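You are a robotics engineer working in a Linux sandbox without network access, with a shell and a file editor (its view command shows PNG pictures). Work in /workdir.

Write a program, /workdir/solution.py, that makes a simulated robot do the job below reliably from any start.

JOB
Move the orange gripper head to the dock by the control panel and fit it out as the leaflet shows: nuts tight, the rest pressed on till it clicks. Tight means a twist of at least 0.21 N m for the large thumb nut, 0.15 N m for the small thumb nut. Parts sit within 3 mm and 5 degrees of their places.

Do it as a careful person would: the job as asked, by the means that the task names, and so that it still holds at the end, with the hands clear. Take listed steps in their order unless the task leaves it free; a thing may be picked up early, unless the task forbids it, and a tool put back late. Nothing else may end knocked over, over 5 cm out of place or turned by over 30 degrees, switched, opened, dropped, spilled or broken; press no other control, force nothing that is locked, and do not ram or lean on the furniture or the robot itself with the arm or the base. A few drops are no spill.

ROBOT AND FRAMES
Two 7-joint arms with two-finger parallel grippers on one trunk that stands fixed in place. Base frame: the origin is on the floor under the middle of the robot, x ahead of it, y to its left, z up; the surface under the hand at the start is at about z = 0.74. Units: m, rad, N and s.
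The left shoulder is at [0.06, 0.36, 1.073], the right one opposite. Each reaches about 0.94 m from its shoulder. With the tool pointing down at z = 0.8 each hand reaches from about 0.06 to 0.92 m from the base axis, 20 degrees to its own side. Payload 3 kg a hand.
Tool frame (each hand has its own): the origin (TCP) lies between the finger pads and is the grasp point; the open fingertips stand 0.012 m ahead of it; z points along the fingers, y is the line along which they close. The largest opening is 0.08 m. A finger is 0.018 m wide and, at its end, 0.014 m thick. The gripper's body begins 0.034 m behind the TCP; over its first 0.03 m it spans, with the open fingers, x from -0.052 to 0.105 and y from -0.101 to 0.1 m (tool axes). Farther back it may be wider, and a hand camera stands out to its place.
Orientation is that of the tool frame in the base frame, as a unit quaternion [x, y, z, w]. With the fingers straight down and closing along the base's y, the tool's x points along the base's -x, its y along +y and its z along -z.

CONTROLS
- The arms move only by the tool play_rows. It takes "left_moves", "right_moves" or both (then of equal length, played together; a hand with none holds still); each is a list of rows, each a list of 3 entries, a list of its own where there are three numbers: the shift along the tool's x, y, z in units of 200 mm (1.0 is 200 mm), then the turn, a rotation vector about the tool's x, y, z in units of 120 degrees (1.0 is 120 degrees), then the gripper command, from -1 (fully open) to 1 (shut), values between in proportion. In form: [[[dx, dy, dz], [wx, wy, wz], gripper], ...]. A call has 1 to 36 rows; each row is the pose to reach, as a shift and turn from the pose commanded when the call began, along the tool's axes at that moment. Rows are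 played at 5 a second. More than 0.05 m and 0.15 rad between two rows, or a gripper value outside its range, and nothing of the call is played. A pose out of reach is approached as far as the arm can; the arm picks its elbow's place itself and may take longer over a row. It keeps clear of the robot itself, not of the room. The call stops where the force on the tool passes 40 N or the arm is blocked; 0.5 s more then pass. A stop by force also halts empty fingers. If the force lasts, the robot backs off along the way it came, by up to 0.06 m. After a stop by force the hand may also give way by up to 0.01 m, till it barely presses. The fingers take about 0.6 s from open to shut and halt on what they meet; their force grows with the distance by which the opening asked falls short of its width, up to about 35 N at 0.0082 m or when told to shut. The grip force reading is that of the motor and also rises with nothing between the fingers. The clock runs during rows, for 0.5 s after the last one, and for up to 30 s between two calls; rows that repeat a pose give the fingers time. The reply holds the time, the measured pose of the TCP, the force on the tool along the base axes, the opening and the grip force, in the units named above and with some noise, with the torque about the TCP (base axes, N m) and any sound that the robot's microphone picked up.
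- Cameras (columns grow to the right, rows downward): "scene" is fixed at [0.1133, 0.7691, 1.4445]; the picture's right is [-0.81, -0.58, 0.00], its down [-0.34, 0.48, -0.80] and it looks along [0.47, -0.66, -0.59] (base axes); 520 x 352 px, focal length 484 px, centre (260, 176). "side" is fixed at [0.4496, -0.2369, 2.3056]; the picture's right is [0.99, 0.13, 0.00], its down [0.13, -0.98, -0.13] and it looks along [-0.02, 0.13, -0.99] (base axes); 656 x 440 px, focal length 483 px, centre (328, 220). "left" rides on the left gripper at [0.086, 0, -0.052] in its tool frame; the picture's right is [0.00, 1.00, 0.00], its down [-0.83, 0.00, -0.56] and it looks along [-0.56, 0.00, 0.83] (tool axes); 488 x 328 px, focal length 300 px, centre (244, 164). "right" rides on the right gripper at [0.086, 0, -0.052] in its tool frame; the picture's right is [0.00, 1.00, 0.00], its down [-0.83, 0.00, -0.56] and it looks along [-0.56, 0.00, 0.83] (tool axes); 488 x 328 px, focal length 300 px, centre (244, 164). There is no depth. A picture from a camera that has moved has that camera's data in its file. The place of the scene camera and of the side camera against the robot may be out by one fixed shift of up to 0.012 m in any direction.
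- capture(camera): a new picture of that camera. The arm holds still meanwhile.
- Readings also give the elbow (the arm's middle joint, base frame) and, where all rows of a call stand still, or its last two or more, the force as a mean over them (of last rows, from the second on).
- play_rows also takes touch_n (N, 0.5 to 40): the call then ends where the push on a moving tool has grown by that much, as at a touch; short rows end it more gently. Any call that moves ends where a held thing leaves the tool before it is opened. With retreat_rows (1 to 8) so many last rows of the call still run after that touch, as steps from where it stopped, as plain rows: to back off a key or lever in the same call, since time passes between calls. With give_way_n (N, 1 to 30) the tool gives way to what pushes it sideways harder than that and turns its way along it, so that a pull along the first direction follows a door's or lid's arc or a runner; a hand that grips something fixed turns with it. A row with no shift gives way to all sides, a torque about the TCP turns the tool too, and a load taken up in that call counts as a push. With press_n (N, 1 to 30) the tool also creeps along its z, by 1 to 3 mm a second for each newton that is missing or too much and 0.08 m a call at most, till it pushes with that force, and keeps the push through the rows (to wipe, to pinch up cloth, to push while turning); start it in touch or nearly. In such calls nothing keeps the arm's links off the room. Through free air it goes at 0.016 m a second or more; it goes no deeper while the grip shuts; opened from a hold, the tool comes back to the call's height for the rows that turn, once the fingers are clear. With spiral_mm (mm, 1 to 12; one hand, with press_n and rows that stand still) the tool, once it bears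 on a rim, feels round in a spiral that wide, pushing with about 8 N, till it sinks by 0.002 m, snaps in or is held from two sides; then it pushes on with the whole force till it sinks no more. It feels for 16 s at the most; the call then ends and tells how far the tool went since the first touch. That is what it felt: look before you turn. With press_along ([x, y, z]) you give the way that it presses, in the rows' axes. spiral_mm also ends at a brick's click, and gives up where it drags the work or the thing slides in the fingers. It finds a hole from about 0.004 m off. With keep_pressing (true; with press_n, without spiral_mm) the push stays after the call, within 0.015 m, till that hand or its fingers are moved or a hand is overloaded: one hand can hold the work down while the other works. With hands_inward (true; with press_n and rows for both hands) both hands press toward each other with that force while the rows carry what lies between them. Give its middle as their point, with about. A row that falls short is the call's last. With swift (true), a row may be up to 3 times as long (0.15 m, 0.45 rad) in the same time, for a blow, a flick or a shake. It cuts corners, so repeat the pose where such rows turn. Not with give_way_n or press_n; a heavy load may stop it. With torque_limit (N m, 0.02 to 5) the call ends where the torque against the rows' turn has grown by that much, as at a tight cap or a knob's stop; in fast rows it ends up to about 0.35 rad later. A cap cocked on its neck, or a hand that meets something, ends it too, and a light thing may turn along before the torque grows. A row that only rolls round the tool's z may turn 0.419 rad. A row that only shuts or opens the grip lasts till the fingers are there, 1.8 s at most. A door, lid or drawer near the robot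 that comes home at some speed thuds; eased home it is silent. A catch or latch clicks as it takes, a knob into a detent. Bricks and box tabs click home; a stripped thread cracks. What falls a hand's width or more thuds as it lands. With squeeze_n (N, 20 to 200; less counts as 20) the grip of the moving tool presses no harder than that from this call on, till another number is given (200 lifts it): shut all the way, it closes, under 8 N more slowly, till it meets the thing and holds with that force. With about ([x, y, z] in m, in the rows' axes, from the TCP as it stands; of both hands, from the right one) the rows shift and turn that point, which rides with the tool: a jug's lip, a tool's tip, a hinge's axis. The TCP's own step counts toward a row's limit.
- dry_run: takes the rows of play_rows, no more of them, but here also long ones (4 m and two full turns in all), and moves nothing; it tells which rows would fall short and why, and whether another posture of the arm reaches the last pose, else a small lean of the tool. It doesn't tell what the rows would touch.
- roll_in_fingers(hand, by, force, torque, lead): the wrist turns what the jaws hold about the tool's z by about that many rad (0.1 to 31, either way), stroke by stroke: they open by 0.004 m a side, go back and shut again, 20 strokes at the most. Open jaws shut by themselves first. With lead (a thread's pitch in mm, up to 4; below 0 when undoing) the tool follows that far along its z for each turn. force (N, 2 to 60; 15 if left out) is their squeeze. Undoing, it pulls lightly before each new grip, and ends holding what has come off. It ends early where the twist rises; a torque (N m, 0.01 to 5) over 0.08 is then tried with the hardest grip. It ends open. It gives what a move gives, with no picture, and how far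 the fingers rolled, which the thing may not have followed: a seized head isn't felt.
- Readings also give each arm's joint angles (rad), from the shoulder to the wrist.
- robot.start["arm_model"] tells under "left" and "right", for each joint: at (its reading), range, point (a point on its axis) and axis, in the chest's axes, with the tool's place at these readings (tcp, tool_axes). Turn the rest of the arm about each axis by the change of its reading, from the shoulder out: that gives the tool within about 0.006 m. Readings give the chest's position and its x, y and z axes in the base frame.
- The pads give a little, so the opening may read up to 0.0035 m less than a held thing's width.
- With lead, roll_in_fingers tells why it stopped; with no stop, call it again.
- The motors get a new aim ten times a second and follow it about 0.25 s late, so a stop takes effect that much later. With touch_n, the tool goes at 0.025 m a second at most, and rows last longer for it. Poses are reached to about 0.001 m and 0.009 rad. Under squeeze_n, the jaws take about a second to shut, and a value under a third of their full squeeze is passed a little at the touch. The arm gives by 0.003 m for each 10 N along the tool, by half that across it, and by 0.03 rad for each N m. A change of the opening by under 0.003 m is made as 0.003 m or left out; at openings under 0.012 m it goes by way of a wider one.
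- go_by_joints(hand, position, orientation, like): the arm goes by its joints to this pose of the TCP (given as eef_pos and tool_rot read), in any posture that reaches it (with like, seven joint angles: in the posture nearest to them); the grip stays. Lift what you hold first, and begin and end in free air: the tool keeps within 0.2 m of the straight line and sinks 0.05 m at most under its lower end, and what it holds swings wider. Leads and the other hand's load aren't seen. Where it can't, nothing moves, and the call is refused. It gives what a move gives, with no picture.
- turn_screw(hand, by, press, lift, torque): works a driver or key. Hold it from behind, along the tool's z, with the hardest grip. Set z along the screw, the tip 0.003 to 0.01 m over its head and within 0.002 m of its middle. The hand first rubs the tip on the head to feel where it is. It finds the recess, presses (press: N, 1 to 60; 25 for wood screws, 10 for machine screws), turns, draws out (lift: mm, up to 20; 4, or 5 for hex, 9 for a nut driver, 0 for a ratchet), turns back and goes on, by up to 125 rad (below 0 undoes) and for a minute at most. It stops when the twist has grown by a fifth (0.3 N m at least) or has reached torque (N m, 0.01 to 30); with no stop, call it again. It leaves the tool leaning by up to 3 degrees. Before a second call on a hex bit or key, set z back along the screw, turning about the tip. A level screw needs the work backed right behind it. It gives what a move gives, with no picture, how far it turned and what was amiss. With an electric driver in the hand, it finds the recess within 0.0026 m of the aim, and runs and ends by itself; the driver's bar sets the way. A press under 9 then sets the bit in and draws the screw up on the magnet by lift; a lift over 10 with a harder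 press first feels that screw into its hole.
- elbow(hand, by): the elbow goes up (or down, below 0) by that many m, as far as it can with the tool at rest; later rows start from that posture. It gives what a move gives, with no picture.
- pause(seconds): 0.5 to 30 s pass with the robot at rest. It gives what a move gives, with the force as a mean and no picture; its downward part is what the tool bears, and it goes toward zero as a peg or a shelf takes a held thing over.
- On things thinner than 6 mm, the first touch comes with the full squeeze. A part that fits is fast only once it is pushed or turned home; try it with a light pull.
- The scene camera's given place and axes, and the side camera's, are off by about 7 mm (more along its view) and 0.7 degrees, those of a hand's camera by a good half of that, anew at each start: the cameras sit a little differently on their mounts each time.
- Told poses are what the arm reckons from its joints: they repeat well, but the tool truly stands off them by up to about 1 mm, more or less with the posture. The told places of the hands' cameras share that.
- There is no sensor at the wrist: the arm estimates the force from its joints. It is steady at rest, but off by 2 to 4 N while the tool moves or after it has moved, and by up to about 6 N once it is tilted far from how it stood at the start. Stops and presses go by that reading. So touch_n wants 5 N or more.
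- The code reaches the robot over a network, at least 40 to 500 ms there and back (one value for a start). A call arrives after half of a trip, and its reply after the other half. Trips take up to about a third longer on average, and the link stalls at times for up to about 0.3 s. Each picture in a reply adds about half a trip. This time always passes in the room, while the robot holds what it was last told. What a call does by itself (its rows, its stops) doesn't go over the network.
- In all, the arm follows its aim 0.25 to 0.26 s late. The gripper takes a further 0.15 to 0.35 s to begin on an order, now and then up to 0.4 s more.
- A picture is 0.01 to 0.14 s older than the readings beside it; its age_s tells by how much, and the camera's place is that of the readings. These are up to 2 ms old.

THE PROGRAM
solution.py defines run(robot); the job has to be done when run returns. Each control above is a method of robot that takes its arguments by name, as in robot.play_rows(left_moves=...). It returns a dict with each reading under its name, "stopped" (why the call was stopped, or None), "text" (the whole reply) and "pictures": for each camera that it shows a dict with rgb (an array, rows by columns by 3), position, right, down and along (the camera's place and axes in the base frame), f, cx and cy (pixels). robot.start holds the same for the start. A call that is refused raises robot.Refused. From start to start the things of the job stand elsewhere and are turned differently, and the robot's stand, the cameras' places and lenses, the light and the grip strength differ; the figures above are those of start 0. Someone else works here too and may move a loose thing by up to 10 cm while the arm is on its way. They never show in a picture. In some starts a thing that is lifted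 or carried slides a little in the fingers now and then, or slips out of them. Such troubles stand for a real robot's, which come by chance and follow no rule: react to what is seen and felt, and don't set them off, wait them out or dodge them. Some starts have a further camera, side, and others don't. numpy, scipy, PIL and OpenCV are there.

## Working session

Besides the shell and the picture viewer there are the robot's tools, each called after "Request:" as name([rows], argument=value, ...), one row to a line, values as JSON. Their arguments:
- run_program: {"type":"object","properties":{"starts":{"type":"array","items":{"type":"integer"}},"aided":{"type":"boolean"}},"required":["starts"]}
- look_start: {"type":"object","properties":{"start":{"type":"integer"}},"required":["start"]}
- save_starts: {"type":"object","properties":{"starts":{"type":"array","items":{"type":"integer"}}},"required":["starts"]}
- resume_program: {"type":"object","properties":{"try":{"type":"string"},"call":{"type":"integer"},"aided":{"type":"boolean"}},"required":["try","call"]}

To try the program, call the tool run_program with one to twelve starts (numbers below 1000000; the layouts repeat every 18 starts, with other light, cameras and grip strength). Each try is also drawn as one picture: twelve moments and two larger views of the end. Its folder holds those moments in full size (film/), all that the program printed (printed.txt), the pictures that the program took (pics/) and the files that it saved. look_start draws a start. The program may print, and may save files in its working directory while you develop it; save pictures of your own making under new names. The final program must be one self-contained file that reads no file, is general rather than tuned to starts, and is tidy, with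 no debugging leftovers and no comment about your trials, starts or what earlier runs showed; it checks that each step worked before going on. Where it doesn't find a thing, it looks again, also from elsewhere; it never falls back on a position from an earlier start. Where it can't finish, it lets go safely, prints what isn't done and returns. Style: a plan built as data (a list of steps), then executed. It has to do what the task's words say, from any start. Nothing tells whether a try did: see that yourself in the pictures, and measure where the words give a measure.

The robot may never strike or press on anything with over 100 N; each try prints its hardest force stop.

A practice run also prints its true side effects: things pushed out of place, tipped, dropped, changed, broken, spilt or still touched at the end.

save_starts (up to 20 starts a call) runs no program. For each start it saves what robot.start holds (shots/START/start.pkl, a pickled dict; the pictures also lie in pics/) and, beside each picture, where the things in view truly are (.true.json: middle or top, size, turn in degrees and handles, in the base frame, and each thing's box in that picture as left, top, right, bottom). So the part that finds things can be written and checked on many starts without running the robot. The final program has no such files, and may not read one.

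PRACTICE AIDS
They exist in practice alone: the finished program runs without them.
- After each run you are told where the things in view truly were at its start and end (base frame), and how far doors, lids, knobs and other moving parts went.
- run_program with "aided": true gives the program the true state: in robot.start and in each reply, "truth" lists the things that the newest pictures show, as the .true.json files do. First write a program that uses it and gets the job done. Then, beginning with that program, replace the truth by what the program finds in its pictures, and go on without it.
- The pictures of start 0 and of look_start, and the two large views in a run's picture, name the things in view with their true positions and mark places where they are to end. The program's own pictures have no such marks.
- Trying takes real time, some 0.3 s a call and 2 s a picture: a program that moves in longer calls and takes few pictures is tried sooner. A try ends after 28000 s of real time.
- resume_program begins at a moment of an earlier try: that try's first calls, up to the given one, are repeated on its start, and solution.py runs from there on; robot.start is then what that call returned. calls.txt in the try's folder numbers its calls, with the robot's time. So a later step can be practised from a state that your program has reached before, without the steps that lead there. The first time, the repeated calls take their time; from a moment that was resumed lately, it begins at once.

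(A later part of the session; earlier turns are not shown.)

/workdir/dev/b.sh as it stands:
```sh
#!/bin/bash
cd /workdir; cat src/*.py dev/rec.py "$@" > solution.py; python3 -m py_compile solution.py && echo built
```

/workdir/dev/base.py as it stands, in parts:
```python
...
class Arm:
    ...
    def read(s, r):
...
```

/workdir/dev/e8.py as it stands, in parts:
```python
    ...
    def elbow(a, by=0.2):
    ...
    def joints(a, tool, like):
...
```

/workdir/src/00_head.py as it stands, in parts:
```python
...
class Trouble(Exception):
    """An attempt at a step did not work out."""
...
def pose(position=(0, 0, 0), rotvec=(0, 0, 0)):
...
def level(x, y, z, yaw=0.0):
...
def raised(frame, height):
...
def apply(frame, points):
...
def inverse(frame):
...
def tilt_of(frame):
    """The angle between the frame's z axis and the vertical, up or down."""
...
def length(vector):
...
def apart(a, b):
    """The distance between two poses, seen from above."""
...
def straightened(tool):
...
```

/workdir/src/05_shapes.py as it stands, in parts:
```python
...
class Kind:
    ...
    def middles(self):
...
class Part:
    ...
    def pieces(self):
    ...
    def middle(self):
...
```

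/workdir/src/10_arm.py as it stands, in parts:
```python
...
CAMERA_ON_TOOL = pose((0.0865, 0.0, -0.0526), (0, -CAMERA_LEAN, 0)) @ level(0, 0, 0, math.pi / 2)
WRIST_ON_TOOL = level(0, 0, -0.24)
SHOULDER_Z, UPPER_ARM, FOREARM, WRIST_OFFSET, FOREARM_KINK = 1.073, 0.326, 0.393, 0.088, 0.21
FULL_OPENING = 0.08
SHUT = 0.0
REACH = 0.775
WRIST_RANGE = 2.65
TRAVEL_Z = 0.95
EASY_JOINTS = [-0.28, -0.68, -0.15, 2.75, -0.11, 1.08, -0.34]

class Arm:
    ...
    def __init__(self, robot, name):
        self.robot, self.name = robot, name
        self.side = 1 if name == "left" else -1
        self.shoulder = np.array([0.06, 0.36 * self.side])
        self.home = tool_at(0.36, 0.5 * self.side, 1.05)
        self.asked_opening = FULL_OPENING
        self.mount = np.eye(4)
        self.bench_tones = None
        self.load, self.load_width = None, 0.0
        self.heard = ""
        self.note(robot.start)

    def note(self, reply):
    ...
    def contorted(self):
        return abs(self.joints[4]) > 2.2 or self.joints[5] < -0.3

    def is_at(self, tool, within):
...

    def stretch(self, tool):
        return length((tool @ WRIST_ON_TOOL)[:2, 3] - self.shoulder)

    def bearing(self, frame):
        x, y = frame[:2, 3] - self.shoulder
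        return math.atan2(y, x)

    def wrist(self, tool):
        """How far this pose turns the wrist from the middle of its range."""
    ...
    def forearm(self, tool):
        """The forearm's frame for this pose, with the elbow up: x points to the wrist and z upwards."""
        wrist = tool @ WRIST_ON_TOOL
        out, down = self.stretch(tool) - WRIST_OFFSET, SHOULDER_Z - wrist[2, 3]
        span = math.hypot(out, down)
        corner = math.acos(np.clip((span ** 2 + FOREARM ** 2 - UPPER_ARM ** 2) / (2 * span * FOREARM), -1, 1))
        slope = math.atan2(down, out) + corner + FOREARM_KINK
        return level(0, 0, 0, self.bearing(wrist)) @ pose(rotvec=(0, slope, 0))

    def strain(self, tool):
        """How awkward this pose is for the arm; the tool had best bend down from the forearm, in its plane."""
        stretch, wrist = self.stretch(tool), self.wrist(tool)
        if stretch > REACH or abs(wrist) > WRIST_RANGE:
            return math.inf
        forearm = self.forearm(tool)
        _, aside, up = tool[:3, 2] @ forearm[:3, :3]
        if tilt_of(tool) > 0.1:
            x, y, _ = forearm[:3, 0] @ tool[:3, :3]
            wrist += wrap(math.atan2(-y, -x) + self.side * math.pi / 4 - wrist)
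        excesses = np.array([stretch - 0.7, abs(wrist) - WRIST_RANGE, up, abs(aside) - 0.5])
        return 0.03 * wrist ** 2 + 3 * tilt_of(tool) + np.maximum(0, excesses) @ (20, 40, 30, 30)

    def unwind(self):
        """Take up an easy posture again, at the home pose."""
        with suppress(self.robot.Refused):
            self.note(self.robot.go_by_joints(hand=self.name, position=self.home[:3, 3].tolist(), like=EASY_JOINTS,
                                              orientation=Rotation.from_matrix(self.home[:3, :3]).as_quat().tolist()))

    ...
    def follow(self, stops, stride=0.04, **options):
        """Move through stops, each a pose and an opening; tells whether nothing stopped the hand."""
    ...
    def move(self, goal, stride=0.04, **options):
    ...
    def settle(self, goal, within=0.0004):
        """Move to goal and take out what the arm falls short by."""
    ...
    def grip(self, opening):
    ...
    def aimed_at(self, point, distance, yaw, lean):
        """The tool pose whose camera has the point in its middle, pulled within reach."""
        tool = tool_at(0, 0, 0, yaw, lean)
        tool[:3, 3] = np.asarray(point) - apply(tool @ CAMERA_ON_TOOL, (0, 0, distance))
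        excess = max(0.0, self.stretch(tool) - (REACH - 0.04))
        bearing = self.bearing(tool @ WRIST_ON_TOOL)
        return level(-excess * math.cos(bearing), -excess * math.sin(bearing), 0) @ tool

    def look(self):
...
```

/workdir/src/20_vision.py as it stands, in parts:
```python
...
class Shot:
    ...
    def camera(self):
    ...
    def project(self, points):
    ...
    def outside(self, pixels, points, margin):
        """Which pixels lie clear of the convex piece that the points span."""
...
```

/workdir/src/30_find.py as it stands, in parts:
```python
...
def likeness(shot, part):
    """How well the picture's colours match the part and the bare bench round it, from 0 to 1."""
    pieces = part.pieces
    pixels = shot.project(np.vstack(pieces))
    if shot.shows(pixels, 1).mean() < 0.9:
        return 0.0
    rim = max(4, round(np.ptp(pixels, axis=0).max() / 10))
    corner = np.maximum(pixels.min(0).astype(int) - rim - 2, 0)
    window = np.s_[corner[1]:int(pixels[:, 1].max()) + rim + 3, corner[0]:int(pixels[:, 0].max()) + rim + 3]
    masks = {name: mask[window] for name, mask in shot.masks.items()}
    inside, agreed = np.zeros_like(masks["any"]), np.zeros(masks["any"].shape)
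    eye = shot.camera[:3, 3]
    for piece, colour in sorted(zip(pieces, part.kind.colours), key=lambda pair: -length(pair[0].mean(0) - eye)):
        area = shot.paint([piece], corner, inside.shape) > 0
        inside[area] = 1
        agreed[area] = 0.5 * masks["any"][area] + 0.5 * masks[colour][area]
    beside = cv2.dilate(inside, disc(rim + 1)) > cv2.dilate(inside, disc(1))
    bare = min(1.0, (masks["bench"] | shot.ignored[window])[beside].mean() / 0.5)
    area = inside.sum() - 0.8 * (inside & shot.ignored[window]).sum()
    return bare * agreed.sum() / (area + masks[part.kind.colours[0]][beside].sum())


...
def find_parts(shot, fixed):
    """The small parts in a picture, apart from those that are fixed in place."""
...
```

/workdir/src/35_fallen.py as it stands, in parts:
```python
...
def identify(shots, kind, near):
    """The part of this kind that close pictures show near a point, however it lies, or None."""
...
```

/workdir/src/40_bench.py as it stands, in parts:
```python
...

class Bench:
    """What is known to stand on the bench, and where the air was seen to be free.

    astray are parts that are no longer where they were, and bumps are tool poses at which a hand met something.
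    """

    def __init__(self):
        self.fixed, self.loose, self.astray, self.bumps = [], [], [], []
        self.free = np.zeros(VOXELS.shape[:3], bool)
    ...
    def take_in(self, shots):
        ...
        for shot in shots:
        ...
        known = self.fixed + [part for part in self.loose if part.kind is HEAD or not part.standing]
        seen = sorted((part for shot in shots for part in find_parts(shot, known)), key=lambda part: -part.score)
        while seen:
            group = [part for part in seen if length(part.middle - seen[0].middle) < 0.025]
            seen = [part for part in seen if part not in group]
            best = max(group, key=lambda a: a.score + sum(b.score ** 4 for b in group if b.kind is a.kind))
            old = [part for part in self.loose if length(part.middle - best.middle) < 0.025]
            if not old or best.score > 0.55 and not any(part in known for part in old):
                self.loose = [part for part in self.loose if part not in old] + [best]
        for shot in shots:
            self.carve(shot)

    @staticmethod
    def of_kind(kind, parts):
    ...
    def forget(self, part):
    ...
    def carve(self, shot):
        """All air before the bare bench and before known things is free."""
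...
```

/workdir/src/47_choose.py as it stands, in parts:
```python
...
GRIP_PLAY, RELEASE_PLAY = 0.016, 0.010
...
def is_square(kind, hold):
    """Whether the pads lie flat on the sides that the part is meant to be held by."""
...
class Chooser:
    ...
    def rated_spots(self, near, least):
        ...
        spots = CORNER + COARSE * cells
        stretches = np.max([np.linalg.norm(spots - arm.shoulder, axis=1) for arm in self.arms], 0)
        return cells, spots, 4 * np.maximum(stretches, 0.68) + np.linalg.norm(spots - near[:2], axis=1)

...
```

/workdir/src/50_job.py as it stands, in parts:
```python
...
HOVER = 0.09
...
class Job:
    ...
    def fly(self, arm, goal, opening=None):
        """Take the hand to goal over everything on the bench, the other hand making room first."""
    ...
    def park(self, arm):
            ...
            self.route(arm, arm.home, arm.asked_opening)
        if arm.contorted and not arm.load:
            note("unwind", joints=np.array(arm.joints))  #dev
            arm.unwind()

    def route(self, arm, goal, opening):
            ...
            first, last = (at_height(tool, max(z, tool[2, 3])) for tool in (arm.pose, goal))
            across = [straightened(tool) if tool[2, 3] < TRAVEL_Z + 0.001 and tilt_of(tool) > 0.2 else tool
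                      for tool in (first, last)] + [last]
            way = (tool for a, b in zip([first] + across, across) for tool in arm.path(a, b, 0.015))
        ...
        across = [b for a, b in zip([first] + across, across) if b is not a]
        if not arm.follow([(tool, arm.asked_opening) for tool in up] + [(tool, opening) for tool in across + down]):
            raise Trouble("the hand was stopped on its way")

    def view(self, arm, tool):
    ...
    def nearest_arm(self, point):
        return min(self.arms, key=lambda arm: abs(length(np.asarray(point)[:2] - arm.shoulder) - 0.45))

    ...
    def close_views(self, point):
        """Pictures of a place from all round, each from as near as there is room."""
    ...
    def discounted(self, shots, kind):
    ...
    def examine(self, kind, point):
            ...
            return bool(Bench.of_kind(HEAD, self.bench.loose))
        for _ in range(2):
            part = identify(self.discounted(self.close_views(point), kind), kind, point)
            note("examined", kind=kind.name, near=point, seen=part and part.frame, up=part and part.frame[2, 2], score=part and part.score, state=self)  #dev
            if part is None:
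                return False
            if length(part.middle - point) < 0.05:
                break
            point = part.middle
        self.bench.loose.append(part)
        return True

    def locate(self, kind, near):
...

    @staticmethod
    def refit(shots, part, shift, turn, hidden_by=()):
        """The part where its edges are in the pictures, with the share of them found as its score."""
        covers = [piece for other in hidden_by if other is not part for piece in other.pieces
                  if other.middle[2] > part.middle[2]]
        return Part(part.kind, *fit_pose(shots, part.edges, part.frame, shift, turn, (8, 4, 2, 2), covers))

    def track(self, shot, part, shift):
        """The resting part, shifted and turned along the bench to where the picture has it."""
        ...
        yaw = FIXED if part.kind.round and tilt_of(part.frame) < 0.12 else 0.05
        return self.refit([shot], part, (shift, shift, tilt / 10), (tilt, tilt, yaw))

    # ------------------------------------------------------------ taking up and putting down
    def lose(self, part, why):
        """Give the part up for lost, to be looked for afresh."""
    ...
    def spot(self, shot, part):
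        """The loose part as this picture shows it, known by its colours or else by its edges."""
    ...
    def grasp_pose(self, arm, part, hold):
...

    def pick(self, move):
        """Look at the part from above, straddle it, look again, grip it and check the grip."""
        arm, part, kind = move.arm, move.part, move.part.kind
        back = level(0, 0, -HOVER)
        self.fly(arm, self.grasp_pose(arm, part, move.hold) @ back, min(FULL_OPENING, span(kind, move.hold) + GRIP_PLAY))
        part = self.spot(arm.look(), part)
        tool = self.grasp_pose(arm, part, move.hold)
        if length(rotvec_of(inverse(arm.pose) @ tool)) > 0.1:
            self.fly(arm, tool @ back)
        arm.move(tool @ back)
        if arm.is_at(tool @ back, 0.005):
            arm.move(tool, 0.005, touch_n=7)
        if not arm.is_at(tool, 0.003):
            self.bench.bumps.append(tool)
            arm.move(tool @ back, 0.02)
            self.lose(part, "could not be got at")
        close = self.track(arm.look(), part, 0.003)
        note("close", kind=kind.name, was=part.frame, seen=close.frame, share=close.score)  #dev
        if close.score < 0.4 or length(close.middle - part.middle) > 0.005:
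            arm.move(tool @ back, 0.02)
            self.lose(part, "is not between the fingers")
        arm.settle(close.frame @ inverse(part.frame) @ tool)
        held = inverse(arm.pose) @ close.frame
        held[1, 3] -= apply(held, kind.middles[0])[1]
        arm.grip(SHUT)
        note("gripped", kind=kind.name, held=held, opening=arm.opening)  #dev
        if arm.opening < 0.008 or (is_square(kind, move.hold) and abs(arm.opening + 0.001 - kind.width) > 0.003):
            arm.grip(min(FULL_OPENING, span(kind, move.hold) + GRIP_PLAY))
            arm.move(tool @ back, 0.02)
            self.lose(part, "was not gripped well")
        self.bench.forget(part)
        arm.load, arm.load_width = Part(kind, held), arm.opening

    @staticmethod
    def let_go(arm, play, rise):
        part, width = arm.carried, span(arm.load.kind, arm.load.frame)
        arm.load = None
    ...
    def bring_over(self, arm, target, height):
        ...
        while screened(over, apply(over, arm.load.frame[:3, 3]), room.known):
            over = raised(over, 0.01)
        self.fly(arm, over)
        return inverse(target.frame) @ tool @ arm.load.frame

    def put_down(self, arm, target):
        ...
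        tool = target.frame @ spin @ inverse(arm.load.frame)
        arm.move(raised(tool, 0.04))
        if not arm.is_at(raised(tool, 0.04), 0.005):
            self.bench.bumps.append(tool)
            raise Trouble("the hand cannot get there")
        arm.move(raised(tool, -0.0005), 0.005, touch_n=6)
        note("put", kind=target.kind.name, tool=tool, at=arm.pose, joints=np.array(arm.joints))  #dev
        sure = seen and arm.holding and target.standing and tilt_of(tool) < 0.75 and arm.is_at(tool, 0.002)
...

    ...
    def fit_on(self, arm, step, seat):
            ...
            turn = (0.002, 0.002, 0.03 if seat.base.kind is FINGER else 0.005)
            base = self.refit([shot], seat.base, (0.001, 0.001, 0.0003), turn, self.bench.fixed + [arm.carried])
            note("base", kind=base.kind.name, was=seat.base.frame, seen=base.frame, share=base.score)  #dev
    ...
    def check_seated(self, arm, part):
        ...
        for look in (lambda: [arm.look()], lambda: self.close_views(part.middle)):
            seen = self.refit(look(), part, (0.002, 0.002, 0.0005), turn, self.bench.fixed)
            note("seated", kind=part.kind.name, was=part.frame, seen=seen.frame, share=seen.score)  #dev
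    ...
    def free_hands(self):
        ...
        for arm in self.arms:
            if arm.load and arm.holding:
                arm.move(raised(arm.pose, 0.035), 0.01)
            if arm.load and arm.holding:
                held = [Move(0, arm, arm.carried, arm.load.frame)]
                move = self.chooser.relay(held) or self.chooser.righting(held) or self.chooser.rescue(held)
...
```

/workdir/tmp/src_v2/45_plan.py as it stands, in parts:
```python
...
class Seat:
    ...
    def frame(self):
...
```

```bash
cd /workdir; cp -r src tmp/src_v3; python3 - <<'E'
import re
def sub(f,a,b,n=1):
    s=open(f).read(); assert s.count(a)>=1,(f,a); assert n==0 or s.count(a)==n,(f,a,s.count(a)); open(f,'w').write(s.replace(a,b))
A='src/10_arm.py'
sub(A,'''WRIST_ON_TOOL = level(0, 0, -0.24)
SHOULDER_Z, UPPER_ARM, FOREARM, WRIST_OFFSET, FOREARM_KINK = 1.073, 0.326, 0.393, 0.088, 0.21
''','''UPPER_ARM, FOREARM, FOREARM_KINK, WRIST_OFFSET, HAND_LENGTH = 0.326, 0.393, 0.21, 0.088, 0.207
''')
sub(A,'REACH = 0.775','REACH = 0.7')
sub(A,'EASY_JOINTS = [-0.28, -0.68, -0.15, 2.75, -0.11, 1.08, -0.34]','EASY_JOINTS = [-0.44, -0.68, 0.0, 2.75, 0.0, 1.06, -0.44]')
sub(A,'self.shoulder = np.array([0.06, 0.36 * self.side])','self.shoulder = np.array([0.06, 0.36 * self.side, 1.073])')
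sub(A,'return abs(self.joints[4]) > 2.2 or self.joints[5] < -0.3','return abs(self.joints[2]) > 1.2 or abs(self.joints[4]) > 2.2 or self.joints[5] < -0.3')
sub(A,'''    def stretch(self, tool):
        return length((tool @ WRIST_ON_TOOL)[:2, 3] - self.shoulder)

    def bearing(self, frame):
        x, y = frame[:2, 3] - self.shoulder
        return math.atan2(y, x)
''','''    def reach(self, tool):
        """The line from the shoulder to the end of the forearm, for this pose."""
        line = apply(tool, (0, 0, -HAND_LENGTH)) - self.shoulder
        outward = line - (line @ tool[:3, 2]) * tool[:3, 2]
        return line - WRIST_OFFSET * outward / length(outward)

    def within_reach(self, tool, spare=0.0):
        line = self.reach(tool)
        return pose(-max(0.0, length(line) - REACH + spare) * line * (1, 1, 0) / length(line[:2])) @ tool

    def bearing(self, frame):
        x, y, _ = frame[:3, 3] - self.shoulder
        return math.atan2(y, x)
''')
sub(A,'''        wrist = tool @ WRIST_ON_TOOL
        out, down = self.stretch(tool) - WRIST_OFFSET, SHOULDER_Z - wrist[2, 3]
        span = math.hypot(out, down)
        corner = math.acos(np.clip((span ** 2 + FOREARM ** 2 - UPPER_ARM ** 2) / (2 * span * FOREARM), -1, 1))
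        slope = math.atan2(down, out) + corner + FOREARM_KINK
        return level(0, 0, 0, self.bearing(wrist)) @ pose(rotvec=(0, slope, 0))
''','''        x, y, z = self.reach(tool)
        span = length((x, y, z))
        corner = math.acos(np.clip((span ** 2 + FOREARM ** 2 - UPPER_ARM ** 2) / (2 * span * FOREARM), -1, 1))
        slope = corner + FOREARM_KINK - math.asin(z / span)
        return level(0, 0, 0, math.atan2(y, x)) @ pose(rotvec=(0, slope, 0))
''')
sub(A,'stretch, wrist = self.stretch(tool), self.wrist(tool)','stretch, wrist = length(self.reach(tool)), self.wrist(tool)')
sub(A,'np.array([stretch - 0.7,','np.array([stretch - 0.625,')
sub(A,'''    def unwind(self):
''','''    def raise_elbow(self):
        """Bring the elbow back up if it has drifted to one side."""
        if abs(self.joints[2]) > 0.4:
            with suppress(self.robot.Refused):
                self.note(self.robot.elbow(hand=self.name, by=0.3))

    def unwind(self):
''')
sub(A,'''        excess = max(0.0, self.stretch(tool) - (REACH - 0.04))
        bearing = self.bearing(tool @ WRIST_ON_TOOL)
        return level(-excess * math.cos(bearing), -excess * math.sin(bearing), 0) @ tool
''','''        return self.within_reach(tool, 0.04)
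''')
sub('src/47_choose.py','np.linalg.norm(spots - arm.shoulder, axis=1)','np.linalg.norm(spots - arm.shoulder[:2], axis=1)')
J='src/50_job.py'
sub(J,'length(np.asarray(point)[:2] - arm.shoulder)','length(np.asarray(point)[:2] - arm.shoulder[:2])')
sub(J,'''        if arm.contorted and not arm.load:
            note("unwind"''','''        if arm.contorted or apart(arm.pose, arm.home) > 0.02:
            note("unwind"''')
sub(J,'''            across = [straightened(tool) if tool[2, 3] < TRAVEL_Z + 0.001 and tilt_of(tool) > 0.2 else tool
                      for tool in (first, last)] + [last]''','''            across = [arm.within_reach(straightened(tool)) if tool[2, 3] < TRAVEL_Z + 0.001 and tilt_of(tool) > 0.2
                      else tool for tool in (first, last)] + [last]''')
sub(J,'''        if not arm.follow([(tool, arm.asked_opening) for tool in up] + [(tool, opening) for tool in across + down]):
            raise Trouble("the hand was stopped on its way")
''','''        stops = [(tool, arm.asked_opening) for tool in up] + [(tool, opening) for tool in across + down]
        if not arm.follow(stops, 0.025 if arm.load else 0.04):
            raise Trouble("the hand was stopped on its way")
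        arm.raise_elbow()

    def approach(self, arm, tool, above, opening=None):
        """Fly to a pose above the one that the tool is to take; remember it if the arm does not get there."""
        self.fly(arm, above, opening)
        if not arm.is_at(above, 0.02):
            self.bench.bumps.append(tool)
            raise Trouble("the hand cannot get there")
''')
B='src/40_bench.py'
sub(B,'''        seen = sorted((part for shot in shots for part in find_parts(shot, known)), key=lambda part: -part.score)
        while seen:
            group = [part for part in seen if length(part.middle - seen[0].middle) < 0.025]
            seen = [part for part in seen if part not in group]
            best = max(group, key=lambda a: a.score + sum(b.score ** 4 for b in group if b.kind is a.kind))
            old = [part for part in self.loose if length(part.middle - best.middle) < 0.025]
            if not old or best.score > 0.55 and not any(part in known for part in old):
                self.loose = [part for part in self.loose if part not in old] + [best]
        for shot in shots:
            self.carve(shot)
''','''        seen = {part: shot for shot in shots for part in find_parts(shot, known)}
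        while seen:
            first = max(seen, key=lambda part: part.score)
            group = {part: seen.pop(part) for part in list(seen) if passes_for(seen[part], part, first)}
            best = max(group, key=lambda a: a.score + sum(b.score ** 4 for b in group if b.kind is a.kind))
            self.enter(best, [part for part in self.loose if passes_for(group[best], best, part)], known)
        for shot in shots:
            self.carve(shot)

    def enter(self, new, rivals, known):
        """Put a sighting in the place of the same part, or of other ones there that were less sure."""
        same = sorted(self.of_kind(new.kind, rivals), key=lambda part: apart(part.frame, new.frame))[:1]
        rivals = same or rivals
        if all(part not in known and new.score > (0.55 if same else part.score) for part in rivals):
            new.score = max(part.score for part in [new] + same)
            self.loose = [part for part in self.loose if part not in rivals] + [new]
''')
sub(B,'''class Bench:
''','''def passes_for(shot, sighting, part):
    """Whether what was sighted in the picture may just be this part."""
    pixel = shot.project(apply(sighting.frame, [sighting.kind.centre]))
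    alike = sighting.kind.colours[0] == part.kind.colours[0]
    return length(sighting.middle - part.middle) < 0.025 or alike and not shot.outside(pixel, part.pieces[0], 0)[0]


class Bench:
''')
E
grep -n "stretch\|WRIST_ON_TOOL\|SHOULDER_Z" src/*.py; time python3 tmp/t40.py '016*6[25]' '018*'
```

```text
src/10_arm.py:84:        stretch, wrist = length(self.reach(tool)), self.wrist(tool)
src/10_arm.py:85:        if stretch > REACH or abs(wrist) > WRIST_RANGE:
src/10_arm.py:92:        excesses = np.array([stretch - 0.625, abs(wrist) - WRIST_RANGE, up, abs(aside) - 0.5])
src/47_choose.py:222:        stretches = np.max([np.linalg.norm(spots - arm.shoulder[:2], axis=1) for arm in self.arms], 0)
src/47_choose.py:223:        return cells, spots, 4 * np.maximum(stretches, 0.68) + np.linalg.norm(spots - near[:2], axis=1)
016_start62 14 
016_start65 14 
018_start80 14 
018_start81 14 
018_start82 14 
018_start83 14 
real	0m29.565s
user	0m29.198s
sys	0m0.801s
```

```bash
cd /workdir; python3 - <<'E'
def sub(f,a,b,n=1):
    s=open(f).read(); assert s.count(a)>=1,(f,a); assert n==0 or s.count(a)==n,(f,a,s.count(a)); open(f,'w').write(s.replace(a,b))
J='src/50_job.py'
s=open(J).read()
a=s.index('    def pick(self, move):'); b=s.index('    @staticmethod\n    def let_go')
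s=s[:a]+'''    def pick(self, move):
        """Look at the part from above, straddle it, look again, grip it and check the grip."""
        arm, part, kind = move.arm, move.part, move.part.kind
        back, opening = level(0, 0, -HOVER), min(FULL_OPENING, span(kind, move.hold) + GRIP_PLAY)

        def back_off(why):
            self.bench.bumps.append(tool)
            arm.grip(opening)
            arm.move(tool @ back, 0.02)
            self.lose(part, why)

        tool = self.grasp_pose(arm, part, move.hold)
        self.approach(arm, tool, tool @ back, opening)
        part = self.spot(arm.look(), part)
        tool = self.grasp_pose(arm, part, move.hold)
        if not arm.is_at(tool @ back, 0.02):
            self.approach(arm, tool, tool @ back)
        arm.move(tool @ back)
        arm.move(tool, 0.005, touch_n=7)
        if not arm.is_at(tool, 0.003):
            back_off("could not be got at")
        close = self.track(arm.look(), part, 0.003)
        note("close", kind=kind.name, was=part.frame, seen=close.frame, share=close.score)  #dev
        if close.score < 0.4 or length(close.middle - part.middle) > 0.005:
            back_off("is not between the fingers")
        arm.settle(close.frame @ inverse(part.frame) @ tool)
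        held = inverse(arm.pose) @ close.frame
        held[1, 3] -= apply(held, kind.middles[0])[1]
        arm.grip(SHUT)
        note("gripped", kind=kind.name, held=held, opening=arm.opening)  #dev
        if arm.opening < 0.008 or (is_square(kind, move.hold) and abs(arm.opening + 0.001 - kind.width) > 0.003):
            back_off("was not gripped well")
        self.bench.forget(part)
        arm.load, arm.load_width = Part(kind, held), arm.opening

'''+s[b:]
open(J,'w').write(s)
sub(J,'''            over = raised(over, 0.01)
        self.fly(arm, over)
''','''            over = raised(over, 0.01)
        self.approach(arm, tool, over)
''')
sub(J,'''        arm.move(raised(tool, 0.04))
        if not arm.is_at(raised(tool, 0.04), 0.005):
            self.bench.bumps.append(tool)
            raise Trouble("the hand cannot get there")
''','''        arm.move(raised(tool, 0.04))
''')
sub(J,'''        covers = [piece for other in hidden_by if other is not part for piece in other.pieces
                  if other.middle[2] > part.middle[2]]
''','''        covers = [piece for other in hidden_by for piece in other.pieces]
''')
sub(J,'''        return self.refit([shot], part, (shift, shift, tilt / 10), (tilt, tilt, yaw))
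''','''        eye = shot.camera[:3, 3]
        before = [other for other in self.bench.loose if length(other.middle - eye) < length(part.middle - eye)]
        return self.refit([shot], part, (shift, shift, tilt / 10), (tilt, tilt, yaw), before)
''')
sub(J,'''    def track(self, shot, part, shift):''','''    def above(self, part):
        return [other for other in self.bench.fixed if other.middle[2] > part.middle[2] + 0.001]

    def track(self, shot, part, shift):''')
sub(J,'turn, self.bench.fixed + [arm.carried])','turn, self.above(seat.base) + [arm.carried])')
sub(J,'(0.002, 0.002, 0.0005), turn, self.bench.fixed)','(0.002, 0.002, 0.0005), turn, self.above(part))')
sub(J,'''        for _ in range(2):
            part = identify(self.discounted(self.close_views(point), kind), kind, point)
            note("examined", kind=kind.name, near=point, seen=part and part.frame, up=part and part.frame[2, 2], score=part and part.score, state=self)  #dev
            if part is None:
                return False
            if length(part.middle - point) < 0.05:
                break
            point = part.middle
        self.bench.loose.append(part)
        return True
''','''        part = identify(self.discounted(self.close_views(point), kind), kind, point)
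        note("examined", kind=kind.name, near=point, seen=part and part.frame, up=part and part.frame[2, 2], score=part and part.score, state=self)  #dev
        if part and length(part.middle - point) > 0.05 and not (part.standing and part.score > 0.75):
            again = identify(self.discounted(self.close_views(part.middle), kind), kind, part.middle)
            note("again", kind=kind.name, seen=again and again.frame, up=again and again.frame[2, 2], score=again and again.score)  #dev
            part = again and max(part, again, key=lambda fit: fit.score)
        if part:
            self.bench.loose.append(part)
        return bool(part)
''')
sub(J,'''            if arm.load and arm.holding:
                held =''','''            if arm.load and arm.holding:
                if arm.contorted:
                    self.park(arm)
                held =''')
E
sed -n '/def fit_on/,/def check_seated/p' src/50_job.py; cat tmp/t15.py
```

```text
    def fit_on(self, arm, step, seat):
        """Bring the load onto its seat, make it fast, let go and check it."""
        lead_in = step.lead_in / 1000
        spin = self.bring_over(arm, seat, lead_in + 0.008)
        shot = arm.look()
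        if not self.measure_load(arm, shot):
            raise Trouble(f"the {step.kind.name} does not sit in the fingers as it should")
        if seat.base.kind is not DOCK:
            turn = (0.002, 0.002, 0.03 if seat.base.kind is FINGER else 0.005)
            base = self.refit([shot], seat.base, (0.001, 0.001, 0.0003), turn, self.above(seat.base) + [arm.carried])
            note("base", kind=base.kind.name, was=seat.base.frame, seen=base.frame, share=base.score)  #dev
            if base.score > 0.5:
                seat = replace(seat, base=base)
        tool = seat.frame @ spin @ inverse(arm.load.frame)
        arm.settle(raised(tool, lead_in + 0.003))
        arm.heard = ""
        arm.move(raised(tool, -0.001), 0.004, touch_n=7)
        note("lowered", kind=step.kind.name, tool=tool, at=arm.pose, seat=seat.frame)  #dev
        getattr(self, step.means)(arm, seat.frame[2, 3], *step.settings)
        self.let_go(arm, RELEASE_PLAY, 0.1 if step.kind is HEAD else 0.06)
        self.check_seated(arm, Part(step.kind, seat.frame))

    def check_seated(self, arm, part):
exec(open('/workdir/dev/off.py').read())
K={k.name:k for k in SMALL_KINDS+(HEAD,)}
for st in map(int,sys.argv[1:]):
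    arms,shots,log=shots_of(SV(st)); T=truth_of(st); arms=list(arms.values())
    b=Bench(); d=Part(DOCK,find_dock(shots)); b.fixed+=[d]+[Part(p.kind,d.frame@p.frame) for p in FIXTURES]; ch=Chooser(b,arms)
    b.loose=[Part(K[x['name']],level(*x['centre'][:2],TABLE+(0.006 if 'head' in x['name'] else 0),math.radians(x['yaw']))) for x in T if x['name'] in K]
    for s in shots: b.carve(s)
    if os.environ.get('FREE'): b.free[:]=True
    t0=time.time(); out=[]
    def shift(m,tag):
        b.loose.remove(m.part); b.loose.append(m.target); out.append(f'[{tag} {m.part.kind.name.split()[-1]} {m.arm.name[0]}{m.cost:.1f} lean{tilt_of(m.hold):.2f}->{m.target.frame[:2,3].round(2)}]')
    for p in list(b.loose):
        if p in b.loose and p.kind is not HEAD and ch.hemmed_in(p):
            m=ch.way_round([p],RISKY)
            if m is None: out.append('NOCLEAR '+p.kind.name); continue
            shift(m,'clear')
    for step in PLAN:
        seats=step.seats_on(b.fixed); n=0
        while seats:
            parts=[p for p in b.loose if p.kind is step.kind]; n+=1
            m=ch.next_move(parts,seats,RISKY)
            if m is None: out.append('DOUBT'); m=ch.next_move(parts,seats,math.inf)
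            if m is None or n>12: out.append('FAIL '+step.kind.name); b.fixed+=[Part(step.kind,s.frame) for s in seats]; break
            if m.target not in seats: shift(m,'relay'); continue
            room=Room(b,m.part); c,tool=room.easiest(m.arm,m.target,m.hold,RELEASE_PLAY)
            out.append(f'{step.kind.name.split()[-1][0]}:{m.arm.name[0]}'+(f'{m.cost-c:.0f}+{c:.0f}' if m.cost>2.5 else ''))
            b.loose.remove(m.part); b.fixed.append(Part(step.kind,m.target.frame)); seats.remove(m.target)
    print(st%18,f'{time.time()-t0:.0f}s',' '.join(out),flush=True)
```

```bash
cd /workdir; python3 - <<'E'
def sub(f,a,b,n=1):
    s=open(f).read(); assert s.count(a)>=1,(f,a); assert n==0 or s.count(a)==n,(f,a,s.count(a)); open(f,'w').write(s.replace(a,b))
J='src/50_job.py'
sub(J,'if other.middle[2] > part.middle[2] + 0.001]','if other is not part and other.middle[2] > part.middle[2] - 0.002]')
sub(J,'''        arm.move(raised(tool, -0.0005), 0.005, touch_n=6)
''','''        for touch in (6, 10):
            if not arm.is_at(tool, 0.004):
                arm.move(raised(tool, -0.0005), 0.005, touch_n=touch)
''')
E
grep -c "could not be got at" runs/01[4-8]*/notes.txt | grep -v ':0'; (python3 tmp/t15.py 18 19 20 21 22 23 24 25 26 > tmp/o1.txt &  python3 tmp/t15.py 27 28 29 30 31 32 33 34 35 > tmp/o2.txt; wait); cat tmp/o1.txt tmp/o2.txt | cut -c1-260
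```

```text
runs/017_start73/notes.txt:2
runs/017_start76/notes.txt:3
runs/017_start78/notes.txt:1
0 17s h:r n:l n:r f:r [relay finger r1.3 lean0.00->[ 0.41 -0.21]] f:l n:r n:r p:r t:r t:r t:r t:r c:r DOUBT [relay coupling r32.3 lean0.35->[ 0.39 -0.23]] c:l
1 18s h:l n:l n:r f:r [relay finger r0.4 lean0.00->[ 0.39 -0.23]] f:r n:r n:l p:r t:r t:r t:r t:r c:l c:r
2 25s h:l n:l [relay nut r0.0 lean0.00->[ 0.51 -0.15]] n:l f:r [relay finger r0.0 lean0.00->[ 0.53 -0.13]] f:l n:l n:l p:l t:r t:l [relay tip r1.9 lean0.18->[ 0.61 -0.03]] t:l DOUBT t:r29+1 c:r [relay coupling r0.0 lean0.00->[ 0.47 -0.17]] c:l
3 25s [clear coupling r3.3 lean0.18->[ 0.51 -0.07]] h:l n:l n:r f:r f:r n:r n:r p:l t:r t:r t:r t:l c:l c:r
4 25s [clear nut r0.0 lean0.00->[ 0.41 -0.07]] [relay head r4.6 lean0.50->[ 0.45 -0.45]] h:r n:l n:l f:r f:r n:r n:l p:l t:l t:r t:r t:r c:l c:r
5 15s h:l n:l n:l f:r f:r n:r n:l p:l t:l t:r t:l t:r c:r c:l
6 17s [clear finger r0.1 lean0.00->[ 0.45 -0.09]] h:l n:l n:r f:r f:r n:r n:l p:l t:l t:r t:r t:r c:l c:r
7 25s [clear nut r5.2 lean0.47->[0.53 0.01]] [clear pusher l0.6 lean0.00->[0.51 0.15]] NOCLEAR black finger tip h:l0+10 n:l n:l0+17 [relay finger r0.1 lean0.00->[ 0.53 -0.13]] f:l [relay finger r4.1 lean0.35->[ 0.53 -0.13]] f:l n:l n:l p:l t:l t:l [relay tip r
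8 23s h:l n:l n:l f:r [relay finger r2.9 lean0.18->[ 0.47 -0.09]] f:l n:r n:l p:r t:r t:r t:r t:r c:l c:r
9 18s h:l n:l n:l f:r f:r n:l n:r p:r t:l t:r t:r t:r c:r c:l
10 22s [clear tip r0.6 lean0.00->[ 0.51 -0.15]] h:l n:r n:l f:r f:l n:r n:r p:l t:r t:r t:r t:r c:r c:r0+3
11 17s h:l n:l n:l f:l [relay finger r0.3 lean0.00->[ 0.43 -0.11]] f:l n:r n:l p:l t:l t:r t:r t:r c:r c:r0+3
12 18s h:l n:r n:r [relay finger r1.8 lean0.18->[0.43 0.09]] f:l [relay finger r3.8 lean0.47->[ 0.45 -0.29]] f:r n:r n:l p:l t:r t:r t:r t:r c:r c:r2+3
13 23s [clear nut l0.4 lean0.00->[ 0.43 -0.13]] h:l n:r n:r f:r f:r n:l n:r p:l t:r t:r t:r t:r c:r [relay coupling r2.3 lean0.18->[ 0.49 -0.17]] c:l
14 24s [clear nut r0.2 lean0.00->[ 0.53 -0.13]] h:l n:r n:l f:r f:r n:r n:r p:l t:r t:r t:r [relay tip r2.1 lean0.18->[ 0.53 -0.13]] t:l c:l c:r
15 20s h:l n:r n:l f:r f:r n:r n:r p:l t:l t:r t:r t:r c:l c:r
16 20s [clear finger r0.8 lean0.00->[0.51 0.15]] NOCLEAR yellow part pusher DOUBT h:l28+1 n:l n:l1+17 f:l [relay nut r0.0 lean0.00->[ 0.51 -0.01]] DOUBT [relay finger r10.4 lean0.00->[0.51 0.15]] f:l n:l n:l DOUBT p:l30+1 t:l t:l [relay tip r0.0 lean0.00->[0.5
17 17s h:l n:r n:r f:r [relay finger r0.5 lean0.00->[ 0.43 -0.23]] f:r n:r n:r p:l t:r t:r t:r t:r c:r c:r1+3
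```

```bash
cd /workdir; (FREE=1 python3 tmp/t15.py 18 20 22 > tmp/o1.txt &  FREE=1 python3 tmp/t15.py 25 34 30 > tmp/o2.txt; wait); cat tmp/o1.txt tmp/o2.txt | cut -c1-520
```

```text
0 15s h:r n:l n:r f:r [relay finger r1.3 lean0.00->[ 0.41 -0.21]] f:l n:r n:r p:r t:r t:r t:r t:r c:r [relay coupling r4.5 lean0.47->[ 0.39 -0.23]] c:l
2 22s h:l n:l [relay nut r0.0 lean0.00->[ 0.51 -0.15]] n:l f:r [relay finger r0.0 lean0.00->[ 0.53 -0.13]] f:l n:l n:l p:l t:r t:l t:r1+1 [relay tip r1.2 lean0.00->[ 0.61 -0.03]] t:l c:r [relay coupling r0.0 lean0.00->[ 0.47 -0.17]] c:l
4 24s [clear nut r0.0 lean0.00->[ 0.41 -0.07]] h:l n:l n:l f:r f:r n:r n:l p:l t:l t:r t:r t:r c:l c:r
7 24s [clear pusher l0.6 lean0.00->[0.53 0.01]] h:l n:l n:l f:r [relay finger r1.2 lean0.00->[ 0.53 -0.13]] f:l n:l [relay nut l2.8 lean0.25->[ 0.53 -0.13]] n:l p:l t:l t:l t:r [relay tip l6.2 lean0.50->[0.53 0.01]] t:l c:r [relay coupling r2.5 lean0.18->[ 0.53 -0.13]] c:l
16 16s [clear finger r0.8 lean0.00->[0.51 0.15]] h:l n:l n:l f:l [relay finger r0.1 lean0.00->[0.51 0.15]] f:l n:l n:l [relay pusher l3.4 lean0.25->[0.51 0.11]] p:l t:l t:l t:r [relay tip r0.0 lean0.00->[0.51 0.01]] t:l c:l c:r
12 17s h:l n:r n:r f:r [relay finger r1.8 lean0.18->[0.43 0.09]] f:r n:r n:l p:l t:r t:r t:r t:r c:r c:r1+3
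```

```bash
cd /workdir; dev/b.sh
```

```text
built
```

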